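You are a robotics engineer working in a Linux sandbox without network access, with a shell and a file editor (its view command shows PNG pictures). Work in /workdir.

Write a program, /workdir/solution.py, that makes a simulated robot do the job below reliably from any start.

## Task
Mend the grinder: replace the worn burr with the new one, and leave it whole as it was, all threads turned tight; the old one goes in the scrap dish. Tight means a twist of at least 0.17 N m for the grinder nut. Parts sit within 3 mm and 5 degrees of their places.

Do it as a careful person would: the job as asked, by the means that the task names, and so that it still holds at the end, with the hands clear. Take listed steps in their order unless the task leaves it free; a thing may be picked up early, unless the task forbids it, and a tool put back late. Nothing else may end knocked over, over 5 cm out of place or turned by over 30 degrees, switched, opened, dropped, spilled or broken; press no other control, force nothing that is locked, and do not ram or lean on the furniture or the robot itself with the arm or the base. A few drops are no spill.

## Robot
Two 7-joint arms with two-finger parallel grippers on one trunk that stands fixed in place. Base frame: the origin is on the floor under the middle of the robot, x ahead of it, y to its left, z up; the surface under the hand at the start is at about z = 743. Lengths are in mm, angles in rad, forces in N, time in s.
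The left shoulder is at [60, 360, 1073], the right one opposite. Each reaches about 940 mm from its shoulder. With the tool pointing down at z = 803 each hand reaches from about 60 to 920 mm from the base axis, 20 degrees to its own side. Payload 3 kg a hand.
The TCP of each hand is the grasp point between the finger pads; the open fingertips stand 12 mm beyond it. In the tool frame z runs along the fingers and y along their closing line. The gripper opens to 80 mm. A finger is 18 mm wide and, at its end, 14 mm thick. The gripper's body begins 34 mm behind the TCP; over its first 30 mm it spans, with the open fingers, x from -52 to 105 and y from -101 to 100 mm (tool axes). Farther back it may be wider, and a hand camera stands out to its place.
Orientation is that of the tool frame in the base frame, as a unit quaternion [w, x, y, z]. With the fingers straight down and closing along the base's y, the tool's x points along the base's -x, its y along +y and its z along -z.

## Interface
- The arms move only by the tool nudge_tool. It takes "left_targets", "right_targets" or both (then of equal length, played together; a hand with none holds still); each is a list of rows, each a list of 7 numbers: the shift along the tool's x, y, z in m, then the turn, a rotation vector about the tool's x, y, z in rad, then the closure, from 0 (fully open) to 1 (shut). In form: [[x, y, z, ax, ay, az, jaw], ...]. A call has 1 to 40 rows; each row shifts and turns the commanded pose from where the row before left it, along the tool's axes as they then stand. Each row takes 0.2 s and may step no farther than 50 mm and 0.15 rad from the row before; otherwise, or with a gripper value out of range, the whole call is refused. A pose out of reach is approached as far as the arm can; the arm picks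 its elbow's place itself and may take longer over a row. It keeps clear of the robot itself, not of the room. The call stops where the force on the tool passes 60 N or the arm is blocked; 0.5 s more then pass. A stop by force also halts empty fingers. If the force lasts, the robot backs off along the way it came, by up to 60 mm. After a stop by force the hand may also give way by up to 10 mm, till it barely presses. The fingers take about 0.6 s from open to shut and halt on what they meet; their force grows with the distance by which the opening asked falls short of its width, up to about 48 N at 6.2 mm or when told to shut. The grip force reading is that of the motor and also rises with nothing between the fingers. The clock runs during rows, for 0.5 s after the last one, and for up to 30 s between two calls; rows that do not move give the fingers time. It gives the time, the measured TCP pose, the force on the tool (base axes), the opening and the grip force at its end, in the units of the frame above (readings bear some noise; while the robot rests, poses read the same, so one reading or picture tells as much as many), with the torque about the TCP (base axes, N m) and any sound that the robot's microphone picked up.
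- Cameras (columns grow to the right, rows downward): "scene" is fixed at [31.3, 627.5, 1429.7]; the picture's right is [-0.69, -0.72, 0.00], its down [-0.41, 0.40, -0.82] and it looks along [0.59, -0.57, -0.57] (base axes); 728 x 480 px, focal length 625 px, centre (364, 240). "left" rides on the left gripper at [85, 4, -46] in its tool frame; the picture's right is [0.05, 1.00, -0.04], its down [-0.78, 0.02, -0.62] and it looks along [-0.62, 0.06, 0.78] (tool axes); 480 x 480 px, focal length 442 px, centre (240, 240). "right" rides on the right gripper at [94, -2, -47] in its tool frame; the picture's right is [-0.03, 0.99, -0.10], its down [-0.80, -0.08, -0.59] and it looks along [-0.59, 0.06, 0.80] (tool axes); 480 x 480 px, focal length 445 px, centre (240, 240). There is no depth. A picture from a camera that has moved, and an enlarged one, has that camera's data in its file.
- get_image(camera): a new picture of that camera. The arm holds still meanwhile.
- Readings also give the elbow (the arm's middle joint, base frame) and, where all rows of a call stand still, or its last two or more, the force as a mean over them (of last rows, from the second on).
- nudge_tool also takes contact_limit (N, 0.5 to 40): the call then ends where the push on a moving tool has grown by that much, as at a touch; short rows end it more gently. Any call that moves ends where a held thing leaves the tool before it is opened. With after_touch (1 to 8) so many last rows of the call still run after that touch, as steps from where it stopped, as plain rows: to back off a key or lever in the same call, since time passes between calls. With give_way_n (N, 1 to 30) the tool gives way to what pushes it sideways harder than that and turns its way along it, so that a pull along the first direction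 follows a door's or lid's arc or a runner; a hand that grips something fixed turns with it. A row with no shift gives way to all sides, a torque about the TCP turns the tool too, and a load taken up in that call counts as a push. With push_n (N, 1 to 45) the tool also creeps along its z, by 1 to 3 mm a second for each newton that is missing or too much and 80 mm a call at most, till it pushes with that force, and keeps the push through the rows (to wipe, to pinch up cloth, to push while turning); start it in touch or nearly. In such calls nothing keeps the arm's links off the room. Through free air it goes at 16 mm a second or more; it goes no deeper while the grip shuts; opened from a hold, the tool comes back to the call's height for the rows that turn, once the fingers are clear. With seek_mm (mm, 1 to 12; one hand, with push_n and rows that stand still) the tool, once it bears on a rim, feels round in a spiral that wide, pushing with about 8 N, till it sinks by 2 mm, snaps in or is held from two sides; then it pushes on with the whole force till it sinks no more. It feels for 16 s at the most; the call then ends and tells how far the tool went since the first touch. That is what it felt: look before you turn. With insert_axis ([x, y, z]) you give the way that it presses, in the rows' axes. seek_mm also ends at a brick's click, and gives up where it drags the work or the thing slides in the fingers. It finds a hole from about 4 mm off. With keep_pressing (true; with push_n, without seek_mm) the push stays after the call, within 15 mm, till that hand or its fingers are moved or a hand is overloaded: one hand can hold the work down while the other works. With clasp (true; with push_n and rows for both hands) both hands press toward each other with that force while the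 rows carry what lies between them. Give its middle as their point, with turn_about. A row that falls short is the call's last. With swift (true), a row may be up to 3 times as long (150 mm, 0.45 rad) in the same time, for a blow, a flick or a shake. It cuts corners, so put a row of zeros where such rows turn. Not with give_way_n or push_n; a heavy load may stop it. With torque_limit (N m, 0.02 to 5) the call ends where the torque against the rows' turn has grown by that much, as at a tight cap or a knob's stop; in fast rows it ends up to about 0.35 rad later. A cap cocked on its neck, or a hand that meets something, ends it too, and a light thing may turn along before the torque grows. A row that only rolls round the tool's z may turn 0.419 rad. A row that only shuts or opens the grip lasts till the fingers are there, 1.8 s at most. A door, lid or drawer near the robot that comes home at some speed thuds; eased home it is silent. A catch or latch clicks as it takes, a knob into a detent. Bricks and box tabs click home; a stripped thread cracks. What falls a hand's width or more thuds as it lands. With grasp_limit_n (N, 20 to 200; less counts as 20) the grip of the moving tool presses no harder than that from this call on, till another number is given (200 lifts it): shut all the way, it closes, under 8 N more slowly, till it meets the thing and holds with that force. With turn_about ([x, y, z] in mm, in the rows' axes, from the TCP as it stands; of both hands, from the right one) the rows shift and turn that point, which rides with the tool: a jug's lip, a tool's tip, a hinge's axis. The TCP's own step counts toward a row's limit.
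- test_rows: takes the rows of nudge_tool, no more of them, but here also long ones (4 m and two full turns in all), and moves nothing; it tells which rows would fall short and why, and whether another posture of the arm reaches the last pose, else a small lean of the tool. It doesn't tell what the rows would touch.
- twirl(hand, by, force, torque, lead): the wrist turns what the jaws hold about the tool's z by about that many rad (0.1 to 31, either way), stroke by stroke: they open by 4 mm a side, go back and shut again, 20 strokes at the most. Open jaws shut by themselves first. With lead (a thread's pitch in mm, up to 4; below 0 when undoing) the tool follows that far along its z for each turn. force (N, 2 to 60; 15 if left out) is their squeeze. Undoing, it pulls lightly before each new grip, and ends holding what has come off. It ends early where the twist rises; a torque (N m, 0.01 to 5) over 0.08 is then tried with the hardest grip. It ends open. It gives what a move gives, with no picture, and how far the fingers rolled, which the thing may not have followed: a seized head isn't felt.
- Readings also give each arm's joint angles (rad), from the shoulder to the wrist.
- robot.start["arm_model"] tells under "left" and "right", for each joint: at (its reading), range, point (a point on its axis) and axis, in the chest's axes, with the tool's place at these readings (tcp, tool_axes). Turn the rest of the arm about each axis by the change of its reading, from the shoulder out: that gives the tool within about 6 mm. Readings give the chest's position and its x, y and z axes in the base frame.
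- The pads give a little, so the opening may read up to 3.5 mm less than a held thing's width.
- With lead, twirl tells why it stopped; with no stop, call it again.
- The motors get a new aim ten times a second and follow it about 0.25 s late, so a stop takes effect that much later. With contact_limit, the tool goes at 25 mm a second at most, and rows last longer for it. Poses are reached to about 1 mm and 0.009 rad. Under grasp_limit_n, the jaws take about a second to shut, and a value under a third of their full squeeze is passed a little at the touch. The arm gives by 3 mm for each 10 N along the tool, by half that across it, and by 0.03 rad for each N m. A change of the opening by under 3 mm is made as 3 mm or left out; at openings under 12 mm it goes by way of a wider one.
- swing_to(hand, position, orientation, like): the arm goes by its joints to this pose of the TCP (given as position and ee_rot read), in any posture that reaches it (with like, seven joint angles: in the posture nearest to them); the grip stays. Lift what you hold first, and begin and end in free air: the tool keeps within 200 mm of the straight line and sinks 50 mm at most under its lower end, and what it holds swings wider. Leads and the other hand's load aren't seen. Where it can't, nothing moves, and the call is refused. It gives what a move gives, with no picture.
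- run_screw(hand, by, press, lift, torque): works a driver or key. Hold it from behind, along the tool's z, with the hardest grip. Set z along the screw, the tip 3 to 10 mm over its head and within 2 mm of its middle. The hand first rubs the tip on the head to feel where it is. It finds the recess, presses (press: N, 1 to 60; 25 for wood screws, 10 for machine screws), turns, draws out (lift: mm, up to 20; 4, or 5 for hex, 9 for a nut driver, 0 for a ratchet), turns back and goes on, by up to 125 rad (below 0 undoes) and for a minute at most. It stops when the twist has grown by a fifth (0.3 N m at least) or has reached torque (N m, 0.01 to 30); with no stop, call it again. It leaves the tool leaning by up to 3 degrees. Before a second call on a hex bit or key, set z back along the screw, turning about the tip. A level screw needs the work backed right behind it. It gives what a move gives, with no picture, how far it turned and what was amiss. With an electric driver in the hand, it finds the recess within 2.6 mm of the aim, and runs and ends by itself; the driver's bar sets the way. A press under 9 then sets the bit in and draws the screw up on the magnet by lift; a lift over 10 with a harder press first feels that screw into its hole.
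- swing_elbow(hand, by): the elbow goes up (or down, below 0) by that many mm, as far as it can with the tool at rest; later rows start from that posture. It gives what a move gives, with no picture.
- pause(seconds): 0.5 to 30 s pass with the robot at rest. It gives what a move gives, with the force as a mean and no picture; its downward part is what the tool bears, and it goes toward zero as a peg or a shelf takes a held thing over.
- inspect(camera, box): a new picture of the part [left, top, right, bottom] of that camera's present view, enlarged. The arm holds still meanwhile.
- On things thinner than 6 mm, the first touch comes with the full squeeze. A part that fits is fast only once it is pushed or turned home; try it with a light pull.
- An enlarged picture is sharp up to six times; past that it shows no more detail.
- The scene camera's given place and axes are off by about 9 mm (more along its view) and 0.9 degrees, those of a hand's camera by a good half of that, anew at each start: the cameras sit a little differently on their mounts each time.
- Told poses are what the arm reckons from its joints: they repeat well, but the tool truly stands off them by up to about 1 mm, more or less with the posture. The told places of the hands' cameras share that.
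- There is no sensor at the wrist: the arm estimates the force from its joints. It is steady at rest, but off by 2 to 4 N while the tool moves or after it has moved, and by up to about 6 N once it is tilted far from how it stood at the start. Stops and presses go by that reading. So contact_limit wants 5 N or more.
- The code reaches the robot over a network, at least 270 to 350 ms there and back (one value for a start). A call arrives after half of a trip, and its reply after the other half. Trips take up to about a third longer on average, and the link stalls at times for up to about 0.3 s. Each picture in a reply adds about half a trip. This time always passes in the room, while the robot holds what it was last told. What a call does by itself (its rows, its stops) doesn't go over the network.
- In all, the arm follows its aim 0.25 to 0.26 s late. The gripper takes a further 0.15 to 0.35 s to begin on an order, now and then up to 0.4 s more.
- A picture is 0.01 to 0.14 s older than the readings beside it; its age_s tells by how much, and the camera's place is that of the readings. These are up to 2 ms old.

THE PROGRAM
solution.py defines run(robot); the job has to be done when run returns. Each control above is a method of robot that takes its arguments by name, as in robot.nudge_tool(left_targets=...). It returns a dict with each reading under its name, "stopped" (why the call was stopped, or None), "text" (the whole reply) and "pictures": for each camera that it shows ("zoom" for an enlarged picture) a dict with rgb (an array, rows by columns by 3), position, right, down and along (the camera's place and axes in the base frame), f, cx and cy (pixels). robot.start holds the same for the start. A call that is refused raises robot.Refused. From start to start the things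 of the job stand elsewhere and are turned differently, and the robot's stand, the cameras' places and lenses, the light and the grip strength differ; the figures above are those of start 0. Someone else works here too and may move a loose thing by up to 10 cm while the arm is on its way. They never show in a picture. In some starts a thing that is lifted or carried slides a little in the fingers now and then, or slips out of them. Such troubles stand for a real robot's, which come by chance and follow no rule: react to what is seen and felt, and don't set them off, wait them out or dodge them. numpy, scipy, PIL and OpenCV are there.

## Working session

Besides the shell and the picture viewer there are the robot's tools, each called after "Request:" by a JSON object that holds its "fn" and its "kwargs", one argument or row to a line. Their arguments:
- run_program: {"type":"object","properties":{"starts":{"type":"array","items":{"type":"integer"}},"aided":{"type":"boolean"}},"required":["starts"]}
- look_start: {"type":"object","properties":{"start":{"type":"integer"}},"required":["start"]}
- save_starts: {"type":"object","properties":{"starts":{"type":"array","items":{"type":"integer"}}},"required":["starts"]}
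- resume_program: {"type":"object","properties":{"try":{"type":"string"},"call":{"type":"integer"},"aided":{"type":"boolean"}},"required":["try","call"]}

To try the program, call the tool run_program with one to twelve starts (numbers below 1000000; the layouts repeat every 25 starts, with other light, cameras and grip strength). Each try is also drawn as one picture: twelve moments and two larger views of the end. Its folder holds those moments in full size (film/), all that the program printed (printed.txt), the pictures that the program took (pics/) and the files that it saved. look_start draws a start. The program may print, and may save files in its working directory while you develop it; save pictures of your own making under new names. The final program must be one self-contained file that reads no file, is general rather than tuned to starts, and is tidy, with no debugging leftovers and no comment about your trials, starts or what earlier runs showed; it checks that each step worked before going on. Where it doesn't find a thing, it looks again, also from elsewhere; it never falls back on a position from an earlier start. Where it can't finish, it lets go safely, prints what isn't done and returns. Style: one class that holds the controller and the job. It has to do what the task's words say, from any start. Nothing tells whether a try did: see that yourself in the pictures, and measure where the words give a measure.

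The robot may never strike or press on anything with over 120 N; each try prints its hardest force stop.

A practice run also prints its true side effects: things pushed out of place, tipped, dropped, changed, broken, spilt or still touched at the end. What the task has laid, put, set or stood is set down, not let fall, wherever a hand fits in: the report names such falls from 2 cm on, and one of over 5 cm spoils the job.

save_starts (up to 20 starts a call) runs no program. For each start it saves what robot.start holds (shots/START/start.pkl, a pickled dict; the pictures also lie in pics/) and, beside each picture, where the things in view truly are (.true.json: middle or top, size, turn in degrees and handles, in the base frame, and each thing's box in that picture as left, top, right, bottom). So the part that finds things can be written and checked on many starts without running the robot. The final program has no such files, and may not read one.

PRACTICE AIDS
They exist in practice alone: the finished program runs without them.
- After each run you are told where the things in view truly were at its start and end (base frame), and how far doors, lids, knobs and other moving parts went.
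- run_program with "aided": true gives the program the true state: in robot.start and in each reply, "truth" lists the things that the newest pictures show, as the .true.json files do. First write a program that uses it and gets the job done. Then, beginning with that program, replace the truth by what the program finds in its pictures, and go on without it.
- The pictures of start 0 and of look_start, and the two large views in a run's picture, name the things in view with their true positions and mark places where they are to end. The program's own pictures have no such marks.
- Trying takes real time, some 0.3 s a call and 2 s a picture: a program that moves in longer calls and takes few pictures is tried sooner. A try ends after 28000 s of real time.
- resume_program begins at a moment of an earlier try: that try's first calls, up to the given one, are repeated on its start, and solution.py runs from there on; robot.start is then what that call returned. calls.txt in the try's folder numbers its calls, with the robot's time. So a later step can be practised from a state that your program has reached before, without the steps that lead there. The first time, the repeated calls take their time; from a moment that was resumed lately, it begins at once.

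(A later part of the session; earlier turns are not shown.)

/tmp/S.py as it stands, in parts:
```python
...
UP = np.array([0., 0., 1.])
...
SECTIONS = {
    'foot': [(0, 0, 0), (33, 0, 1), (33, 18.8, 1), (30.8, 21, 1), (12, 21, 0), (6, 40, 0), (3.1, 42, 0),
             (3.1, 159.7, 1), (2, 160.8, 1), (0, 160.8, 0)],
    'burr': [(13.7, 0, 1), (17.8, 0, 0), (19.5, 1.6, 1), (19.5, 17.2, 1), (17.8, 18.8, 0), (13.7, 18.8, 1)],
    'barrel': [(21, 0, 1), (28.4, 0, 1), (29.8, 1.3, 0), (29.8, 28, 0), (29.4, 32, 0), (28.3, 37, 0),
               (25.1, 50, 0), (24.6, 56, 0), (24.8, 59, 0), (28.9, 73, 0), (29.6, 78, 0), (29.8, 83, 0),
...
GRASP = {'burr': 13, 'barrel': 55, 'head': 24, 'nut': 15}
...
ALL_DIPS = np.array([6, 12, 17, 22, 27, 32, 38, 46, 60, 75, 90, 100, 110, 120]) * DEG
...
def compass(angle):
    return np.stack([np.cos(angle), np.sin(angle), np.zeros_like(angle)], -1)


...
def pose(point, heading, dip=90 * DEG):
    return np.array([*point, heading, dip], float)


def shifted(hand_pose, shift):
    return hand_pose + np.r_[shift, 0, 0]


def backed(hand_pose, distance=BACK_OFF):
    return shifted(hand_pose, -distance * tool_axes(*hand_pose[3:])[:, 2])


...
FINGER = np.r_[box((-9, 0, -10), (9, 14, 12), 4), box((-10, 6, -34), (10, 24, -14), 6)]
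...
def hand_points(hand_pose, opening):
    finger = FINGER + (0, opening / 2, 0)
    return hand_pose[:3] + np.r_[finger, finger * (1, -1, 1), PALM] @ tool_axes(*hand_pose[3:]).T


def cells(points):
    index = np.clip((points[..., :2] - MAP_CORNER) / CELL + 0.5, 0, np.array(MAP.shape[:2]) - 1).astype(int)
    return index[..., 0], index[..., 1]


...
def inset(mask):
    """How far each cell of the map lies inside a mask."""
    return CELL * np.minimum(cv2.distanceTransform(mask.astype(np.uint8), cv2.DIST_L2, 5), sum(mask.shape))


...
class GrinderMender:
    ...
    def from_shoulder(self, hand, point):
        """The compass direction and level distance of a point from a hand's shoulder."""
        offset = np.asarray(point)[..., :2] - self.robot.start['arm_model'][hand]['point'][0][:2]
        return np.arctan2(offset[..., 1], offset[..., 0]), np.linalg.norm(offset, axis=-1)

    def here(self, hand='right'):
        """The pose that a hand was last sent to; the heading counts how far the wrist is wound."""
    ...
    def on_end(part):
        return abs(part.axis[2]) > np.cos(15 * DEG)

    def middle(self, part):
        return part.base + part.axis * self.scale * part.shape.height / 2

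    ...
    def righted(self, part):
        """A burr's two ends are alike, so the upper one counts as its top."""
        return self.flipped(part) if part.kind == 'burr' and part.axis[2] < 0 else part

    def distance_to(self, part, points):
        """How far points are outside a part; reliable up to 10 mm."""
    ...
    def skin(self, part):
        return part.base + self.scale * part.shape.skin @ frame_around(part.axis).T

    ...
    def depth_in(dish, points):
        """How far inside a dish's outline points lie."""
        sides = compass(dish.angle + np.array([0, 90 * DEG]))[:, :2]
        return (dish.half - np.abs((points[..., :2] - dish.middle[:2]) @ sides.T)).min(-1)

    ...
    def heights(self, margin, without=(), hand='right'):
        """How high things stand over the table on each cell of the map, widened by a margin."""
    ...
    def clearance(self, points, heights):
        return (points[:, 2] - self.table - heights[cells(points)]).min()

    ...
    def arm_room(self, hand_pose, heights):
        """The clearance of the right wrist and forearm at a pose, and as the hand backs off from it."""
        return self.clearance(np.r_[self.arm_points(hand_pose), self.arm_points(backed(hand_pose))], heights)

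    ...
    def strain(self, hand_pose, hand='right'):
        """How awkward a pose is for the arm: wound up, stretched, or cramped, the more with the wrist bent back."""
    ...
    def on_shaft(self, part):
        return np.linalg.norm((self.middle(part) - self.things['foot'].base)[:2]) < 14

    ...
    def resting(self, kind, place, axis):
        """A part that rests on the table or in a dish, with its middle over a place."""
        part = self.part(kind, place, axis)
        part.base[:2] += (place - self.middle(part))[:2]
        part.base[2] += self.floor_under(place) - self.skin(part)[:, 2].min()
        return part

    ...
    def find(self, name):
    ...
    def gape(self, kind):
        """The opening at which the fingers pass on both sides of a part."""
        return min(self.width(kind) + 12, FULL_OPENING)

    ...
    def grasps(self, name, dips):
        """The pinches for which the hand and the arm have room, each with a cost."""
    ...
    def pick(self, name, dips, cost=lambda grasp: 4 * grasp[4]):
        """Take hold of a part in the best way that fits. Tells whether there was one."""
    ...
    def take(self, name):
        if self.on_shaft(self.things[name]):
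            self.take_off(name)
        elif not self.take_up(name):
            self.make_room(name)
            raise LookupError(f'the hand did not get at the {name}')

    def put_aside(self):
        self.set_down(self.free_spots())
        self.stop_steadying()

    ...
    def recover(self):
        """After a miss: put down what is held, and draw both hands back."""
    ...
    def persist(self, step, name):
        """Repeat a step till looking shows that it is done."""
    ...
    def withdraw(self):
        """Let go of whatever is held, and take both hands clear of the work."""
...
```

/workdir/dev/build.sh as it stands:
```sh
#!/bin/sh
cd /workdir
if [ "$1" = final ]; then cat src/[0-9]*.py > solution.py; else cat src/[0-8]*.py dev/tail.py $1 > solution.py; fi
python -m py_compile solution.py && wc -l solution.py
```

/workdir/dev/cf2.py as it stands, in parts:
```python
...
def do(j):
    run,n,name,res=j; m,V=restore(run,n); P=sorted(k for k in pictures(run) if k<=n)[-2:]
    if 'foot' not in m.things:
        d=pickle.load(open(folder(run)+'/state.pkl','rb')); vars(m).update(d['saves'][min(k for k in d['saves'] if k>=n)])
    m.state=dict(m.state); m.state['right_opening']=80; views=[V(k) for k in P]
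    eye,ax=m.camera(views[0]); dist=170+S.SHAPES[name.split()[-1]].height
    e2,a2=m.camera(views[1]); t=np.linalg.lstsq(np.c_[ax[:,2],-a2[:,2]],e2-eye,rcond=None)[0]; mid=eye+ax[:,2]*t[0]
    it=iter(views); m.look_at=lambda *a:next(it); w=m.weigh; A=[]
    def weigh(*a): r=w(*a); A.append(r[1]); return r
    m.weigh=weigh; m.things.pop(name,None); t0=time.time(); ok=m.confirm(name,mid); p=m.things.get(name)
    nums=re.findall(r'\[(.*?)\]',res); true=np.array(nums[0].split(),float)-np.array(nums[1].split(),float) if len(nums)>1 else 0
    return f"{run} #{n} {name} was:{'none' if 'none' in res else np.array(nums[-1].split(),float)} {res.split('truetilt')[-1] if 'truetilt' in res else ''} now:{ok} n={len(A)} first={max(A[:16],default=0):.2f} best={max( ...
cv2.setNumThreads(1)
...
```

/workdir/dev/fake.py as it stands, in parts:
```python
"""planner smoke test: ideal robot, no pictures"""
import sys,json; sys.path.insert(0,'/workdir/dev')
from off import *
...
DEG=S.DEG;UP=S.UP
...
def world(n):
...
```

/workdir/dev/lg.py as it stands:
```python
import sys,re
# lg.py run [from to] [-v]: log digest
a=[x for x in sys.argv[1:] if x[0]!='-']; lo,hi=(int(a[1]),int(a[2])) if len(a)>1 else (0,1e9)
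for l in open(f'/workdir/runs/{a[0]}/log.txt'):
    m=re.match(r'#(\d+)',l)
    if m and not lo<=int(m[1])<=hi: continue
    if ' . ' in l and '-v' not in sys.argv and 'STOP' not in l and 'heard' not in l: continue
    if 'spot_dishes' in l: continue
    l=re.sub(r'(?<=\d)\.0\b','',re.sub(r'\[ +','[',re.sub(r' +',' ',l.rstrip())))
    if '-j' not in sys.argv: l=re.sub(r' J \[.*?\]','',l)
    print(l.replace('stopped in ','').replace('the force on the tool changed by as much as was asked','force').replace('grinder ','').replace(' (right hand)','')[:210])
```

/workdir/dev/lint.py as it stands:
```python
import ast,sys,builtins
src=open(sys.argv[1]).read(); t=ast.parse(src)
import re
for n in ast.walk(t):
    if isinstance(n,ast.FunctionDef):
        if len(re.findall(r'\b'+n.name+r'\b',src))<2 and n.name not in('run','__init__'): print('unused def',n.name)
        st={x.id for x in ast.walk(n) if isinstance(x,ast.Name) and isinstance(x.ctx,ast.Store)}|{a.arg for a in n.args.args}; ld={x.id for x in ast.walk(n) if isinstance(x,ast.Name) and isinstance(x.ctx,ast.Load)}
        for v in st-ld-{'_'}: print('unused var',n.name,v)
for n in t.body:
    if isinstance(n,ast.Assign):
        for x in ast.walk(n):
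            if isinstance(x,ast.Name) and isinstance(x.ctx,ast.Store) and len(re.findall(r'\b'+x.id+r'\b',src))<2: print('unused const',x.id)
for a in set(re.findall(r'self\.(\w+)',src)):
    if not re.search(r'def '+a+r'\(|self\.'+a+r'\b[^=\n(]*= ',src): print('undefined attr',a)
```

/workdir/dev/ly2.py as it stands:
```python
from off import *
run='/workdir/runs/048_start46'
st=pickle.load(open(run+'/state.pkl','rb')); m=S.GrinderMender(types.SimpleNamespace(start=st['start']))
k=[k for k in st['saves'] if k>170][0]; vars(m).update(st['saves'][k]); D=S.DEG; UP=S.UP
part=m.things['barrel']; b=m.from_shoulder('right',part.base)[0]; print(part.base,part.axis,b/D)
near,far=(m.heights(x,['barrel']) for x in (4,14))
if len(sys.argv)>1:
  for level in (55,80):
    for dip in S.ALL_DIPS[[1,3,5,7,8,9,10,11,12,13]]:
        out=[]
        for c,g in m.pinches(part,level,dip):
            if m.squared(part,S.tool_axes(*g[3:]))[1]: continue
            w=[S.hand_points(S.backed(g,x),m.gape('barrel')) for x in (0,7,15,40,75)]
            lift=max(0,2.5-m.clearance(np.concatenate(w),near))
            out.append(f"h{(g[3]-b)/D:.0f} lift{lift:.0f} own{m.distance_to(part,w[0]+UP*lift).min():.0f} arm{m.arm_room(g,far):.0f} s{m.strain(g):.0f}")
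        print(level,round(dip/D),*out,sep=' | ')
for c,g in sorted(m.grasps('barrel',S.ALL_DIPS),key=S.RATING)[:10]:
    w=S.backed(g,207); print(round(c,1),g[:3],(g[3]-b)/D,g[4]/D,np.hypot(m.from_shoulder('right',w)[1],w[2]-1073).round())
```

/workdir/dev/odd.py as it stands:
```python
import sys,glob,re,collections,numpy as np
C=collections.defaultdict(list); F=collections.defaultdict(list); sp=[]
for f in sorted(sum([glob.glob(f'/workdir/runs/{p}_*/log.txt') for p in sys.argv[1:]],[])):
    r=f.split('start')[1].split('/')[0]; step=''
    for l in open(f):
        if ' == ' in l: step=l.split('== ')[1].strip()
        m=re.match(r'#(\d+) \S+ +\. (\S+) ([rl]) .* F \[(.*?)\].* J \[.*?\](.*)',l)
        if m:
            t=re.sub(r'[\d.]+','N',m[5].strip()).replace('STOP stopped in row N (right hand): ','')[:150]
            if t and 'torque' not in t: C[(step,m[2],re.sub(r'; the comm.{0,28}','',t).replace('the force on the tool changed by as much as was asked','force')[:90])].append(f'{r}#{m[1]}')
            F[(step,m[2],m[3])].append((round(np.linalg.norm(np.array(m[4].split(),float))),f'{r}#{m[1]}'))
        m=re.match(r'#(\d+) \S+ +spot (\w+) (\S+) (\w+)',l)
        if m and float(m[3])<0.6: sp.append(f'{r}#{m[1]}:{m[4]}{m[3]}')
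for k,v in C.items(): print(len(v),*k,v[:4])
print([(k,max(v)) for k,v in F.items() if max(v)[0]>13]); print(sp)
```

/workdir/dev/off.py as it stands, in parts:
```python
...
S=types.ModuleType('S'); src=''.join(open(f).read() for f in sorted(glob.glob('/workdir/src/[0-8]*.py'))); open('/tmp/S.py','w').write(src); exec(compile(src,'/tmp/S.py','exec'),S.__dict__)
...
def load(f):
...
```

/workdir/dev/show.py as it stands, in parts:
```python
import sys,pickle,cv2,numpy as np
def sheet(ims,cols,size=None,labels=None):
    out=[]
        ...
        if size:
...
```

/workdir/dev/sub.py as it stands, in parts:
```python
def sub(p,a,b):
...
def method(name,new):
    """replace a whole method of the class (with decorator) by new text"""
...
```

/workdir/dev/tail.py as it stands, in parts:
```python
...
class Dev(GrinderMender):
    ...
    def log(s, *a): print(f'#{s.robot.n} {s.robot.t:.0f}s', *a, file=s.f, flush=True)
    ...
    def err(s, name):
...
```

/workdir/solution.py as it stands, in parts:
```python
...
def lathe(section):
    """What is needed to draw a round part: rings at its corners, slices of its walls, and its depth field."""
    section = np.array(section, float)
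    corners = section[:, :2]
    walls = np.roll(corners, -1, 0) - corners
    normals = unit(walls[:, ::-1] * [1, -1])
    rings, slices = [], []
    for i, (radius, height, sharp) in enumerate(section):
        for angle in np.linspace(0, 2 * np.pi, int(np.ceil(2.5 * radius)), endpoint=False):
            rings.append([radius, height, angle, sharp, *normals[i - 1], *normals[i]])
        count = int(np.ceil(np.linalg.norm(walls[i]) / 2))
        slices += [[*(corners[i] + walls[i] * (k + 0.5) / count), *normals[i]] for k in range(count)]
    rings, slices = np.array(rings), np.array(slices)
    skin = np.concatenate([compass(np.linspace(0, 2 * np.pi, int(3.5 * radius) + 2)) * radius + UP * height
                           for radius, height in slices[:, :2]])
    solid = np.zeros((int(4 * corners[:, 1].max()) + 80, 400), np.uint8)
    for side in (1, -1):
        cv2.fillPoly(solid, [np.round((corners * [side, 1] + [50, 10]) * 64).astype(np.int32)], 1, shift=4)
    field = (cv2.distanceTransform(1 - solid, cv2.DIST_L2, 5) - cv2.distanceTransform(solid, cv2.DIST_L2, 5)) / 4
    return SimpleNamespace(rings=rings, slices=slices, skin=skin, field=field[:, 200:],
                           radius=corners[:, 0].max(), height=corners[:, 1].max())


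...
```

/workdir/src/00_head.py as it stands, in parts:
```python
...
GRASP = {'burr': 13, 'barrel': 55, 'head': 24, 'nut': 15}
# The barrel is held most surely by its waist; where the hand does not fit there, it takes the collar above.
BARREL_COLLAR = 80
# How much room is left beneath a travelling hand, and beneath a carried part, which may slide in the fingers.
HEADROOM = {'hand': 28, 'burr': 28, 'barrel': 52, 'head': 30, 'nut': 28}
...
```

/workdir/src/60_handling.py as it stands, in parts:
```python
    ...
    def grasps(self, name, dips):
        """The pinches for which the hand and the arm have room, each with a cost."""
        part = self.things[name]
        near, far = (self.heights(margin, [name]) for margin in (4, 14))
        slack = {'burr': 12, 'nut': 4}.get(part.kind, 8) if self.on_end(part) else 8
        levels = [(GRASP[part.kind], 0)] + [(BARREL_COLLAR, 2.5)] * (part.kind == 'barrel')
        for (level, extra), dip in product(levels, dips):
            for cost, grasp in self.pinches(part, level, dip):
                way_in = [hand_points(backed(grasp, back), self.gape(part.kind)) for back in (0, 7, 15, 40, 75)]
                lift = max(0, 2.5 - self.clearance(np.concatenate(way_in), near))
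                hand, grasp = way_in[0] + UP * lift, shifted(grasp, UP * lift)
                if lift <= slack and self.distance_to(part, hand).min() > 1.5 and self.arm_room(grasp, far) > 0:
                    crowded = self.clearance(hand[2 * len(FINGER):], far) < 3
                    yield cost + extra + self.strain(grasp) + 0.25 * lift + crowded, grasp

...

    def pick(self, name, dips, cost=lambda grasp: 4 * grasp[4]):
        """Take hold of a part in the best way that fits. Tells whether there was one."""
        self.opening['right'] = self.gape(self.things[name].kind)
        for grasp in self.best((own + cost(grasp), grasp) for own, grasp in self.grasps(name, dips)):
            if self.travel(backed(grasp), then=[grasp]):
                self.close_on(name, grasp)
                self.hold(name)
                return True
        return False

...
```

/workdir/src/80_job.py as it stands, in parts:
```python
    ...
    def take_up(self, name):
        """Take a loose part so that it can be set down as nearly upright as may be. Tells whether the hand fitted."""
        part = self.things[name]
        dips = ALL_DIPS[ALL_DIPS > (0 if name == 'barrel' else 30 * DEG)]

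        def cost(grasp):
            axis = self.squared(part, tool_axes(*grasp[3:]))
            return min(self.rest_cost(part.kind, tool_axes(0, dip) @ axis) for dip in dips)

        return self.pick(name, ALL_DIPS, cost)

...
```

```bash
cd /workdir && cat > dev/cover2.py <<'EOF'
"""share of parts dropped anywhere within 400 mm that the planner can get at"""
from fake import *
from collections import defaultdict
def reachable(m,g):
    w=S.backed(g,S.HAND_LENGTH); return np.hypot(m.from_shoulder('right',w)[1],w[2]-1073)<np.interp(g[4]/DEG,[20,50],[770,790])
rng=np.random.default_rng(2); R=defaultdict(list); bad=defaultdict(list)
for n in range(25):
    w=world(n); full=dict(w.things); edge=S.inset(w.top); wall=S.inset(w.ground<1)
    for name,gone in (('nut',[]),('head',['nut']),('barrel',['nut','head']),('worn burr',['nut','head','barrel'])):
        kind=name.split()[-1]
        for k in range(8 if kind=='barrel' else 3):
            while True:
                p=w.things['foot'].base+rng.uniform(100,400)*S.compass(rng.uniform(0,6.28))
                if edge[S.cells(p)]>45: break
            w.things={k:v for k,v in full.items() if k not in gone}
            w.things[name]=w.righted(w.resting(kind,p,S.compass(rng.uniform(0,6.28))))
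            ok=any(reachable(w,g) for c,g in w.grasps(name,S.ALL_DIPS[::-1])); R[name].append(ok)
            if not ok: bad[name].append((round(w.from_shoulder('right',p)[1]),round(wall[S.cells(p)])))
for name in R: print(name,sum(R[name]),'/',len(R[name]),'(reach, wall):',sorted(bad[name]))
EOF
cd dev; python cover2.py; cat > /tmp/e4.py <<'EOF'
import sys; sys.path.insert(0,'/workdir/dev')
from sub import *
sub('00','''# The barrel is held most surely by its waist; where the hand does not fit there, it takes the collar above.
BARREL_COLLAR = 80
''','''# The barrel is held most surely by its waist. Failing that it is taken by its collar or, if it lies, by its skirt.
BARREL_COLLAR, BARREL_SKIRT = 80, 14
''')
sub('60','''        levels = [(GRASP[part.kind], 0)] + [(BARREL_COLLAR, 2.5)] * (part.kind == 'barrel')
''','''        levels = [(GRASP[part.kind], 0)]
        if part.kind == 'barrel':
            levels += [(BARREL_COLLAR, 2.5)] + [(BARREL_SKIRT, 12)] * (not self.on_end(part))
''')
EOF
python /tmp/e4.py; python ly2.py | head -4; python cover2.py | grep barrel
```

```text
nut 66 / 75 (reach, wall): [(493, 424), (497, 416), (556, 354), (591, 316), (594, 334), (600, 292), (633, 284), (658, 389), (881, 58)]
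head 74 / 75 (reach, wall): [(865, 124)]
barrel 191 / 200 (reach, wall): [(762, 42), (780, 52), (822, 56), (836, 150), (858, 132), (864, 46), (878, 48), (902, 74), (905, 62)]
worn burr 74 / 75 (reach, wall): [(878, 54)]
[ 831.93 -117.55  777.79] [ 0.77  0.64 -0.01] 17.43697927418501
12.5 [875.93 -80.97 777.26] 202.29465267813092 90.0 867.0
12.7 [ 843.13 -108.24  777.66] 202.29465267813092 119.99999999999999 737.0
13.7 [895.93 -64.35 777.01] 202.29465267813092 100.0 858.0
barrel 193 / 200 (reach, wall): [(780, 52), (822, 56), (836, 150), (858, 132), (878, 48), (902, 74), (905, 62)]
```

```bash
cd /workdir && cat > dev/cover3.py <<'EOF'
"""parts against a dish's rim, outside or inside"""
from fake import *
from collections import defaultdict
def reachable(m,g):
    w=S.backed(g,S.HAND_LENGTH); return np.hypot(m.from_shoulder('right',w)[1],w[2]-1073)<np.interp(g[4]/DEG,[20,50],[770,790])
rng=np.random.default_rng(2); R=defaultdict(list)
for n in range(25):
    w=world(n); full=dict(w.things)
    for name,gone in (('nut',[]),('head',['nut']),('worn burr',['nut','head','barrel'])):
        kind=name.split()[-1]
        for where in ('out','in'):
            for lie in ('side','end'):
                w.things={k:v for k,v in full.items() if k not in gone}
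                d=w.dishes[rng.choice(list(w.dishes))]; way=S.compass(rng.uniform(0,6.28)); ax=S.compass(rng.uniform(0,6.28)) if lie=='side' else UP*rng.choice([-1,1])
                for r in (range(140,0,-1) if where=='out' else range(100)):
                    part=w.righted(w.resting(kind,d.middle+r*way,ax)); sk=w.skin(part); dep=w.depth_in(d,sk[sk[:,2]<w.table+12])
                    if (dep.max()>2 if where=='out' else dep.min()<6): break
                w.things[name]=part
                R[name,where,lie].append(any(reachable(w,g) for c,g in w.grasps(name,S.ALL_DIPS[::-1])))
print(*[f"{' '.join(k)} {sum(v)}" for k,v in R.items()],sep=' | ')
EOF
cd dev; python cover3.py; python - <<'EOF'
from off import *
for s in (49,45,47,41):
    st=pickle.load(open(f'/workdir/runs/048_start{s}/state.pkl','rb')); v=list(st['saves'].values())[-1]
    T={t['name']:t for f in glob.glob(f'/workdir/shots/{s%25}/pics/*.true.json') for t in json.load(open(f))['things']}
    print([(d.half*2).round() for d in v['dishes'].values()],[T[k]['size'] for k in T if 'dish' in k])
EOF
```

```text
nut out side 7 | nut out end 7 | nut in side 3 | nut in end 3 | head out side 25 | head out end 23 | head in side 24 | head in end 24 | worn burr out side 25 | worn burr out end 24 | worn burr in side 25 | worn burr in end 25
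[array([105.,  98.]), array([105.,  99.])] [[96.0, 104.0, 12.0], [96.0, 104.0, 12.0]]
[array([110.,  95.]), array([111.,  96.])] [[96.0, 109.0, 12.0], [96.0, 109.0, 12.0]]
[array([103.,  94.]), array([ 98., 103.])] [[93.0, 102.0, 12.0], [93.0, 102.0, 12.0]]
[array([100., 109.]), array([111., 101.])] [[100.0, 108.0, 11.0]]
```

```bash
cd /workdir && cat > /tmp/e5.py <<'EOF'
import sys; sys.path.insert(0,'/workdir/dev')
from sub import *
method('pinches','''
    def holds(self, part, makeshift):
        """Where a part can be held: a cost, the height over its underside, and how far short of its axis.
        Taking a burr on the shaft short keeps the camera off the shaft. Makeshift holds only do for moving a part."""
        level = GRASP[part.kind]
        holds = [(0, level, 3.5 * (part.kind == 'burr' and self.on_shaft(part)))]
        if part.kind == 'barrel':
            holds += [(2.5, BARREL_COLLAR, 0)] + [(12, BARREL_SKIRT, 0)] * (makeshift and not self.on_end(part))
        if part.kind == 'nut' and makeshift:
            holds += [(8, level, 6), (8, level, -6)]
        return holds

    def pinches(self, part, level, dip):
        """Poses that have a part between the fingers, each with a cost. End faces are taken above their hole."""
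        point = part.base + part.axis * self.scale * (level if part.axis[2] > -0.5 else part.shape.height - level)
        headings = self.headings(point, dip)
        if self.on_end(part):
            return [(0, pose(point, heading, dip)) for heading in headings]
        face = self.middle(part) + UP * max(SECTIONS[part.kind][0][0], 7)
        along = np.arctan2(part.axis[1], part.axis[0])
        options = [(abs(skew) / 4, pose(face if turn % 180 else point, along + (turn + skew) * DEG, dip))
                   for turn in range(-180, 720, 90) for skew in (-20, 0, 20)]
        return [option for option in options if headings[0] < option[1][3] < headings[-1]]
''')
method('grasps','''
    def grasps(self, name, dips, makeshift):
        """The poses round a part for which the hand and the arm have room, each with a cost."""
        part = self.things[name]
        near, far = (self.heights(margin, [name]) for margin in (4, 14))
        slack = {'burr': 12, 'nut': 4}.get(part.kind, 8) if self.on_end(part) else 8
        for (extra, level, short), dip in product(self.holds(part, makeshift), dips):
            for cost, pinch in self.pinches(part, level, dip):
                grasp = shifted(pinch, -short * compass(pinch[3]))
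                way_in = [hand_points(backed(grasp, back), self.gape(part.kind)) for back in (0, 7, 15, 40, 75)]
                lift = max(0, 2.5 - self.clearance(np.concatenate(way_in), near))
                hand = way_in[0] + UP * lift
                grasp[2] += lift
                if lift <= slack and self.distance_to(part, hand).min() > 1.5 and self.arm_room(grasp, far) > 0:
                    crowded = self.clearance(hand[2 * len(FINGER):], far) < 3
                    yield cost + extra + self.strain(grasp) + 0.25 * lift + crowded, grasp
''')
sub('60','cost=lambda grasp: 4 * grasp[4]):','cost=lambda grasp: 4 * grasp[4], makeshift=False):')
sub('60','self.grasps(name, dips))','self.grasps(name, dips, makeshift))')
sub('80','self.pick(name, ALL_DIPS, cost)','self.pick(name, ALL_DIPS, cost, makeshift=True)')
EOF
python /tmp/e5.py; cd dev; sed -i 's/S.ALL_DIPS\[::-1\])/S.ALL_DIPS[::-1],True)/; s/,S.ALL_DIPS)/,S.ALL_DIPS,True)/' cover.py cover2.py cover3.py ly2.py; (python cover3.py; python cover2.py) > /tmp/a & python cover.py all; wait; cat /tmp/a
```

```text
nut  |  side: 18/24 24/24 22/22  |  end: 17/24 24/25 21/23
head  |  side: 23/24 22/22 22/23  |  end: 25/25 24/24 23/24
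barrel  |  side: 24/24 23/23 23/24  |  end: 24/24 23/23 23/23
worn burr  |  side: 25/25 23/24 23/23  |  end: 24/25 24/25 24/24
nut out side 21 | nut out end 20 | nut in side 24 | nut in end 8 | head out side 25 | head out end 23 | head in side 24 | head in end 24 | worn burr out side 25 | worn burr out end 24 | worn burr in side 25 | worn burr in end 25
nut 74 / 75 (reach, wall): [(881, 58)]
head 74 / 75 (reach, wall): [(865, 124)]
barrel 193 / 200 (reach, wall): [(780, 52), (822, 56), (836, 150), (858, 132), (878, 48), (902, 74), (905, 62)]
worn burr 74 / 75 (reach, wall): [(878, 54)]
```

```bash
cd /workdir && cat > dev/x_cross.py <<'EOF'

def RESUME(m):
    for step in [(m.prepare, 'new burr'), (m.lay_aside, 'nut'), (m.lay_aside, 'head'), (m.lay_aside, 'barrel')]: m.persist(*step)
    pinches, holds = m.pinches, m.holds
    def reset():
        for k in ('rest_cost', 'pinches', 'holds'): vars(m).pop(k, 0)
    for name, want, k in [('nut', None, 1), ('nut', None, 2), ('nut', 90, 1), ('nut', 90, 2), ('nut', 0, 1), ('barrel', 0, 2), ('barrel', 20, 2)]:
        for attempt in range(3):
            try:
                reset(); part = m.find(name)
                if m.on_end(part) and want is not None:
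                    m.rest_cost = lambda k, a: (np.arcsin(abs(a[2]).clip(0, 1)) / DEG / 10) ** 2
                    m.take(name); m.put_aside(); continue
                if want is not None:
                    m.pinches = lambda p, l, d: [(c, g) for c, g in pinches(p, l, d) if abs(np.arcsin(min(1, abs(p.axis @ compass(g[3] + 90 * DEG)) / np.hypot(*p.axis[:2]))) / DEG - want) < 5]
                m.holds = lambda p, f: holds(p, f)[k:k + 1]
                m.log('RES before', name, want, k, m.err(name))
                m.take(name); m.log('RES took', 'op', m.held.width, 'axis', m.held.axis, 'dip', round(m.here()[4] / DEG))
                m.put_aside(); m.log('RES left', m.err(name)); break
            except (LookupError, RuntimeError) as e:
                m.log('RES', name, want, 'FAILED', repr(e)); m.recover()
    reset()
    for step in [(m.put_on, 'barrel'), (m.put_on, 'head'), (m.put_on, 'nut')]: m.persist(*step)
    m.withdraw()
EOF
dev/build.sh dev/x_cross.py
```

```text
1633 solution.py
```

Request:
{"fn": "run_program", "kwargs": {
  "starts": [14,3,35,46],
  "aided": true
}}

```text
start 14: the program ran to its end; ended at 1210 s after 560 calls; force stops 0; side effects: none; picture: runs/049_start14/film.png
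truly, at the start (base frame, mm): grinder foot middle [713.0, -97.0, 811.0], turned -3.0 degrees; burr middle [525.0, -7.0, 746.0], turned -18.0 degrees; grinder barrel middle [713.0, -97.0, 799.0], turned -3.0 degrees; grinder head middle [713.0, -97.0, 859.0], turned -3.0 degrees; grinder nut middle [713.0, -97.0, 887.0], turned -3.0 degrees; mill scrap top [699.0, 134.0, 737.0], turned -19.0 degrees; scrap dish middle [699.0, 134.0, 739.0], turned -19.0 degrees; spares dish middle [544.0, -27.0, 739.0], turned -36.0 degrees
truly, at the end (base frame, mm): grinder foot middle [713.0, -102.0, 811.0], turned -4.0 degrees; burr middle [525.0, -7.0, 746.0], turned -18.0 degrees; grinder barrel middle [714.0, -103.0, 799.0], turned 63.0 degrees; grinder head middle [714.0, -102.0, 859.0], turned 2.0 degrees; grinder nut middle [713.0, -102.0, 887.0], turned 93.0 degrees; mill scrap top [699.0, 134.0, 737.0], turned -19.0 degrees; spares dish middle [544.0, -27.0, 739.0], turned -36.0 degrees

start 3: the program ran to its end; ended at 1161 s after 492 calls; force stops 0; side effects: none; picture: runs/049_start3/film.png
truly, at the start (base frame, mm): grinder foot middle [531.0, -129.0, 831.0], turned -122.0 degrees; burr middle [455.0, 15.0, 763.0], turned 172.0 degrees; grinder barrel middle [531.0, -129.0, 819.0], turned -122.0 degrees; grinder head middle [531.0, -129.0, 881.0], turned -122.0 degrees; grinder nut middle [531.0, -129.0, 911.0], turned -122.0 degrees; mill scrap top [695.0, -181.0, 753.0], turned -69.0 degrees
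truly, at the end (base frame, mm): grinder foot middle [533.0, -132.0, 831.0], turned -122.0 degrees; burr middle [455.0, 15.0, 763.0], turned 172.0 degrees; grinder barrel middle [533.0, -132.0, 819.0], turned -64.0 degrees; grinder head middle [533.0, -132.0, 881.0], turned -112.0 degrees; grinder nut middle [533.0, -132.0, 911.0], turned -64.0 degrees; mill scrap top [695.0, -181.0, 753.0], turned -69.0 degrees; scrap dish middle [695.0, -181.0, 755.0], turned -69.0 degrees; spares dish middle [484.0, 18.0, 755.0], turned -106.0 degrees

start 35: the program ran to its end; ended at 1205 s after 504 calls; force stops 0; side effects: none; picture: runs/049_start35/film.png
truly, at the start (base frame, mm): grinder foot middle [501.0, 32.0, 825.0], turned -81.0 degrees; burr middle [401.0, 138.0, 760.0], turned -119.0 degrees; grinder barrel middle [501.0, 32.0, 813.0], turned -81.0 degrees; grinder head middle [501.0, 32.0, 873.0], turned -81.0 degrees; grinder nut middle [501.0, 32.0, 903.0], turned -163.0 degrees; mill scrap top [558.0, 224.0, 750.0], turned 105.0 degrees; scrap dish middle [558.0, 224.0, 752.0], turned 105.0 degrees; spares dish middle [424.0, 132.0, 752.0], turned -66.0 degrees
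truly, at the end (base frame, mm): grinder foot middle [504.0, 29.0, 825.0], turned -82.0 degrees; burr middle [401.0, 138.0, 760.0], turned -119.0 degrees; grinder barrel middle [505.0, 28.0, 813.0], turned 165.0 degrees; grinder head middle [504.0, 28.0, 873.0], turned -72.0 degrees; grinder nut middle [504.0, 29.0, 902.0], turned -83.0 degrees; mill scrap top [558.0, 224.0, 750.0], turned 105.0 degrees; spares dish middle [424.0, 132.0, 752.0], turned -66.0 degrees; scrap dish middle [558.0, 224.0, 752.0], turned 105.0 degrees

start 46: the program ran to its end; ended at 1127 s after 472 calls; force stops 0; side effects: none; picture: runs/049_start46/film.png
truly, at the start (base frame, mm): grinder foot middle [598.0, -31.0, 829.0], turned -97.0 degrees; burr middle [678.0, 139.0, 759.0], turned -107.0 degrees; grinder barrel middle [598.0, -31.0, 817.0], turned -97.0 degrees; grinder head middle [598.0, -31.0, 881.0], turned -97.0 degrees; grinder nut middle [598.0, -31.0, 912.0], turned -135.0 degrees; mill scrap top [711.0, -96.0, 749.0], turned -50.0 degrees; spares dish middle [687.0, 123.0, 751.0], turned -77.0 degrees
truly, at the end (base frame, mm): grinder foot middle [598.0, -32.0, 829.0], turned -95.0 degrees; burr middle [678.0, 139.0, 759.0], turned -107.0 degrees; grinder barrel middle [598.0, -32.0, 817.0], turned -31.0 degrees; grinder head middle [598.0, -32.0, 881.0], turned -85.0 degrees; grinder nut middle [598.0, -32.0, 911.0], turned -11.0 degrees; mill scrap top [711.0, -96.0, 749.0], turned -50.0 degrees; scrap dish middle [711.0, -96.0, 751.0], turned -50.0 degrees
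```

```bash
cd /workdir; for s in 14 3 35 46; do echo "--- $s"; python dev/lg.py 049_start$s | grep "RES \|!!\|== put_on" | sed -E 's/^#([0-9]+) [0-9]+s /\1 /; s/RES //; s/ (nut|barrel) \[[^]]*\]//; s/axis \[[^]]*\] //; s/truetilt/true/' | tr '\n' ';' | sed 's/;\([0-9]* before\)/\n\1/g' | cut -c1-330; echo; done; python dev/odd.py 049 | cut -c1-200
```

```text
--- 14
152 before nut None 1 tilt 0 err [0.1 -0.8 -0.7] true 0;159 took op 21.4 dip 90;164 left tilt 0 err [-1 -1 -0.7] true 0
165 before nut None 2 tilt 0 err [-0 -1.1 -0.7] true 0;172 took op 21.8 dip 90;177 left tilt 0 err [0.5 -0 -0.7] true 0
197 before nut 90 1 tilt 90 err [0.3 -0.7 -0.5] true 90;204 took op 14.5 dip 90;209 left tilt 90 err [-0 -1 0.2] true 89
215 before nut 90 2 tilt 89 err [0.3 -0.9 -0.2] true 89;222 took op 14.5 dip 90;227 left tilt 90 err [-6 -9 0.2] true 90
233 before nut 0 1 tilt 90 err [0.3 -1.2 -0] true 90;240 took op 22 dip 110;246 left tilt 18 err [-1 4 2.1] true 0
270 before barrel 0 2 tilt 90 err [-0.2 -0.1 0.6] true 90;284 barrel 0 FAILED LookupError('the hand did not get at the barrel')
292 before barrel 0 2 tilt 90 err [-0.3 -0.1 0.5] true 90;306 barrel 0 FAILED LookupError('the hand did not get at the barrel')
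314 before barrel 20 2 tilt 90 err [-0.3 0 0.6] true 90;320 !! pick barrel LookupError('the right arm fell short');320 barrel 20 FAILED LookupError('the right arm fell short')
328 before barrel 20 2 tilt 90 err [-0.4 0.1 0.4] true 90;346 barrel 20 FAILED LookupError('the hand did not get at the barrel')
354 before barrel 20 2 tilt 90 err [-0.5 0 0.4] true 90;372 barrel 20 FAILED LookupError('the hand did not get at the barrel');374 == put_on barrel;401 == put_on barrel;426 == put_on barrel;427 == put_on head;445 == put_on head;446 == put_on nut;555 == put_on nut;

--- 3
156 before nut None 1 tilt 0 err [0.4 -0 -0.9] true 0;163 took op 23.2 dip 90;168 left tilt 0 err [0.7 -0.7 -0.9] true 0
169 before nut None 2 tilt 0 err [0.4 -0.8 -0.9] true 0;176 took op 23 dip 90;181 left tilt 0 err [0.8 0 -0.9] true 0
202 before nut 90 1 tilt 89 err [-0.2 0.1 0.1] true 88;209 took op 15.2 dip 38;215 left tilt 90 err [0.1 -3.8 -0.7] true 88
221 before nut 90 2 tilt 89 err [0.2 -0.3 -0.2] true 88;228 took op 15.6 dip 60;233 left tilt 90 err [-1.4 -0.8 -0.7] true 88
239 before nut 0 1 tilt 89 err [-0.7 0.1 -0.5] true 88;246 took op 23.2 dip 110;252 left tilt 17 err [0.3 0.5 2] true 0
274 before barrel 0 2 tilt 90 err [-0 -0.4 -0.3] true 90;282 took op 59.8 dip 100;287 left tilt 22 err [5.3 6 5.8] true 0
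312 before barrel 20 2 tilt 91 err [-0.3 -0.5 -0.6] true 90;320 took op 59.2 dip 100;325 left tilt 17 err [5.2 3.9 4.9] true 0;325 == put_on barrel;354 == put_on barrel;355 == put_on head;374 == put_on head;375 == put_on nut;487 == put_on nut;

--- 35
149 before nut None 1 tilt 0 err [0.4 -1.1 -0.6] true 0;156 took op 21.4 dip 90;161 left tilt 0 err [-0 1 -0.6] true 0
162 before nut None 2 tilt 0 err [0.4 0 -0.6] true 0;169 took op 22 dip 90;174 left tilt 0 err [1 0 -0.6] true 0
194 before nut 90 1 tilt 89 err [0.2 -0.7 -0.1] true 90;201 took op 14.4 dip 75;206 left tilt 90 err [-1 -0 -0.5] true 89
212 before nut 90 2 tilt 89 err [0.1 -0.3 0.1] true 89;219 took op 14.6 dip 75;224 left tilt 90 err [-1 -0 -0.5] true 89
230 before nut 0 1 tilt 89 err [-0.2 -0.2 0.3] true 89;238 took op 21.6 dip 38;243 left tilt 0 err [-1 0.5 -0.6] true 0
265 before barrel 0 2 tilt 90 err [0.4 0 0] true 90;269 !! pick barrel LookupError('the barrel is not where it was');269 barrel 0 FAILED LookupError('the barrel is not where it was')
289 before barrel 0 2 tilt 90 err [0.8 0.3 -0] true 90;297 took op 58 dip 100;302 left tilt 22 err [4.9 6.8 6.2] true 0
328 before barrel 20 2 tilt 90 err [0.3 -0.3 0] true 90;336 took op 63.4 dip 100;341 left tilt 18 err [7.2 4 5.5] true 0;341 == put_on barrel;371 == put_on barrel;372 == put_on head;390 == put_on head;391 == put_on nut;499 == put_on nut;

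--- 46
142 before nut None 1 tilt 0 err [0.1 -0.8 -0.8] true 0;149 took op 23 dip 120;154 left tilt 0 err [2 0 -0.8] true 0
155 before nut None 2 tilt 0 err [1.7 0.5 -0.8] true 0;162 took op 23.6 dip 90;167 left tilt 0 err [0.4 0.2 -0.8] true 0
187 before nut 90 1 tilt 89 err [-0.2 -0.2 -0.5] true 88;194 took op 15.8 dip 100;199 left tilt 90 err [1 -0 -0.5] true 88
205 before nut 90 2 tilt 88 err [-0.2 -0 -0.7] true 88;212 took op 15.8 dip 90;217 left tilt 90 err [-0.3 -0.5 -0.5] true 88
223 before nut 0 1 tilt 89 err [-0.3 -0.6 -0.5] true 88;230 took op 24 dip 120;236 left tilt 14 err [-0.9 3 1.8] true 0
258 before barrel 0 2 tilt 90 err [-0.3 -0.1 -0.3] true 90;266 took op 60.8 dip 100;276 left tilt 22 err [2 8 6.9] true 0
303 before barrel 20 2 tilt 90 err [-0.3 -0.5 -0.2] true 90;311 took op 67.6 dip 100;316 left tilt 22 err [4 -0 7] true 0;316 == put_on barrel;346 == put_on barrel;347 == put_on head;366 == put_on head;367 == put_on nut;467 == put_on nut;

16 lay_aside barrel set_down>creep force; the ['14#175', '3#146', '3#166', '3#179']
1 lay_aside barrel close_on>creep right hand out of reach, approached as far as the arm can: row N (row N: the arm is stretc ['14#320']
1 put_on barrel feel_down>creep force; the ['14#422']
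2 lay_aside nut set_down>creep force; the ['3#103', '46#92']
1 put_on nut screw_on>creep force; the ['3#408']
1 lay_aside head set_down>creep force; the ['35#119']
[(('lay_aside nut', 'unscrew>steady', 'l'), (28, '46#60')), (('put_on nut', 'put_on>steady', 'l'), (27, '46#387')), (('put_on nut', 'screw_on>work_nut', 'r'), (14, '14#481'))]
['3#156:nut0.56', '3#205:nut0.59', '35#178:nut0.57', '35#180:nut0.59', '35#234:nut0.51', '35#269:barrel0.07']
```

```bash
cd /workdir && dev/build.sh final && python dev/lint.py solution.py; awk 'length>120' solution.py | head; grep -n "truth\|pickle\|open(" solution.py; cp solution.py data/solution_v8.py; rm -rf data/src_v8; cp -r src data/src_v8; (cd dev; python fake.py "[0,5,13,14,17]" > /tmp/f_new); diff <(sed 's/cpu [0-9]*//' /tmp/f_old) <(sed 's/cpu [0-9]*//' /tmp/f_new) && echo same; diff data/solution_v7.py solution.py | grep '^>' | cut -c3-
```

```text
1546 solution.py
same
from itertools import product
# The barrel is held most surely by its waist. Failing that it is taken by its collar or, if it lies, by its skirt.
BARREL_COLLAR, BARREL_SKIRT = 80, 14
    @staticmethod
    def on_end(part):
        return abs(part.axis[2]) > np.cos(15 * DEG)

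        """How awkward a pose is for the arm: wound up, stretched, or cramped, the more with the wrist bent back."""
        cramp = np.interp(hand_pose[4] / DEG, [105, 120], [400, 520]) - stretch
        return abs(wound) / 60 + (max(0, stretch - 710, cramp) / 45) ** 2
    def rest_cost(kind, axis):
        """How bad it is to let a part go with that axis: upright is best, and on its side is half way there."""
        lean = np.arccos(axis[2].clip(-1, 1)) / DEG
    @staticmethod
    def squared(part, axes):
        """A part's axis, in the tool's axes, once the fingers have shut on its sides or else on its end faces."""
        axis = part.axis @ axes
        return unit(axis * ((0, 1, 0) if abs(axis[1]) > 0.7 else (1, 0, 1)))

    def holds(self, part, makeshift):
        """Where a part can be held: a cost, the height over its underside, and how far short of its axis.
        Taking a burr on the shaft short keeps the camera off the shaft. Makeshift holds only do for moving a part."""
        level = GRASP[part.kind]
        holds = [(0, level, 3.5 * (part.kind == 'burr' and self.on_shaft(part)))]
        if part.kind == 'barrel':
            holds += [(2.5, BARREL_COLLAR, 0)] + [(12, BARREL_SKIRT, 0)] * (makeshift and not self.on_end(part))
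        if part.kind == 'nut' and makeshift:
            holds += [(8, level, 6), (8, level, -6)]
        return holds

    def pinches(self, part, level, dip):
        """Poses that have a part between the fingers, each with a cost. End faces are taken above their hole."""
        point = part.base + part.axis * self.scale * (level if part.axis[2] > -0.5 else part.shape.height - level)
        headings = self.headings(point, dip)
        if self.on_end(part):
            return [(0, pose(point, heading, dip)) for heading in headings]
        face = self.middle(part) + UP * max(SECTIONS[part.kind][0][0], 7)
        along = np.arctan2(part.axis[1], part.axis[0])
        options = [(abs(skew) / 4, pose(face if turn % 180 else point, along + (turn + skew) * DEG, dip))
                   for turn in range(-180, 720, 90) for skew in (-20, 0, 20)]
        return [option for option in options if headings[0] < option[1][3] < headings[-1]]

    def grasps(self, name, dips, makeshift):
        """The poses round a part for which the hand and the arm have room, each with a cost."""
        slack = {'burr': 12, 'nut': 4}.get(part.kind, 8) if self.on_end(part) else 8
        for (extra, level, short), dip in product(self.holds(part, makeshift), dips):
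            for cost, pinch in self.pinches(part, level, dip):
                grasp = shifted(pinch, -short * compass(pinch[3]))
                way_in = [hand_points(backed(grasp, back), self.gape(part.kind)) for back in (0, 7, 15, 40, 75)]
                lift = max(0, 2.5 - self.clearance(np.concatenate(way_in), near))
                hand = way_in[0] + UP * lift
                grasp[2] += lift
                if lift <= slack and self.distance_to(part, hand).min() > 1.5 and self.arm_room(grasp, far) > 0:
                    crowded = self.clearance(hand[2 * len(FINGER):], far) < 3
                    yield cost + extra + self.strain(grasp) + 0.25 * lift + crowded, grasp
    def pick(self, name, dips, cost=lambda grasp: 4 * grasp[4], makeshift=False):
        for grasp in self.best((own + cost(grasp), grasp) for own, grasp in self.grasps(name, dips, makeshift)):
        by_faces = self.squared(part, self.aim['right'][1])[1]
        span = part.shape.height * self.scale if by_faces else self.width(part.kind)
        if not 0.7 * span < self.grip(0) < span + 7:
        middle, axis = (self.middle(part) - at) @ axes * (1, 0, 1), self.squared(part, axes)
        self.held = SimpleNamespace(name=name, kind=part.kind, width=self.state['right_opening'], axis=axis,
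                                    base=middle - axis * part.shape.height * self.scale / 2)
                dips[dip] = self.rest_cost(part.kind, part.axis)
            axis = self.squared(part, tool_axes(*grasp[3:]))
            return min(self.rest_cost(part.kind, tool_axes(0, dip) @ axis) for dip in dips)
        return self.pick(name, ALL_DIPS, cost, makeshift=True)
```

```bash
cd /workdir && python - <<'EOF'
import sys; sys.path.insert(0,'/workdir/dev')
from sub import *
sub('60','max(SECTIONS[part.kind][0][0], 7)','max(part.shape.bore, 7)')
sub('00','radius=corners[:, 0].max(), height=corners[:, 1].max())','bore=corners[0, 0], radius=corners[:, 0].max(), height=corners[:, 1].max())')
EOF
dev/build.sh final && python dev/lint.py solution.py; (cd dev; python cover.py 139 | cut -c1-100); cp solution.py data/solution_v8.py; cp src/*.py data/src_v8/
```

```text
1546 solution.py
[713. -97. 733.]
-20 113 [(np.float64(0.4), array([57., 38.]), np.True_), (np.float64(0.7), array([57., 46.]), np.Tru
-10 126 [(np.float64(0.2), array([67., 38.]), np.True_), (np.float64(0.5), array([67., 46.]), np.Tru
0 117 [(np.float64(0.0), array([77., 38.]), np.True_), (np.float64(0.3), array([77., 46.]), np.True_
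10 118 [(np.float64(0.1), array([87., 38.]), np.True_), (np.float64(0.2), array([87., 46.]), np.True
20 116 [(np.float64(0.0), array([97., 46.]), np.True_), (np.float64(0.3), array([97., 38.]), np.True
```

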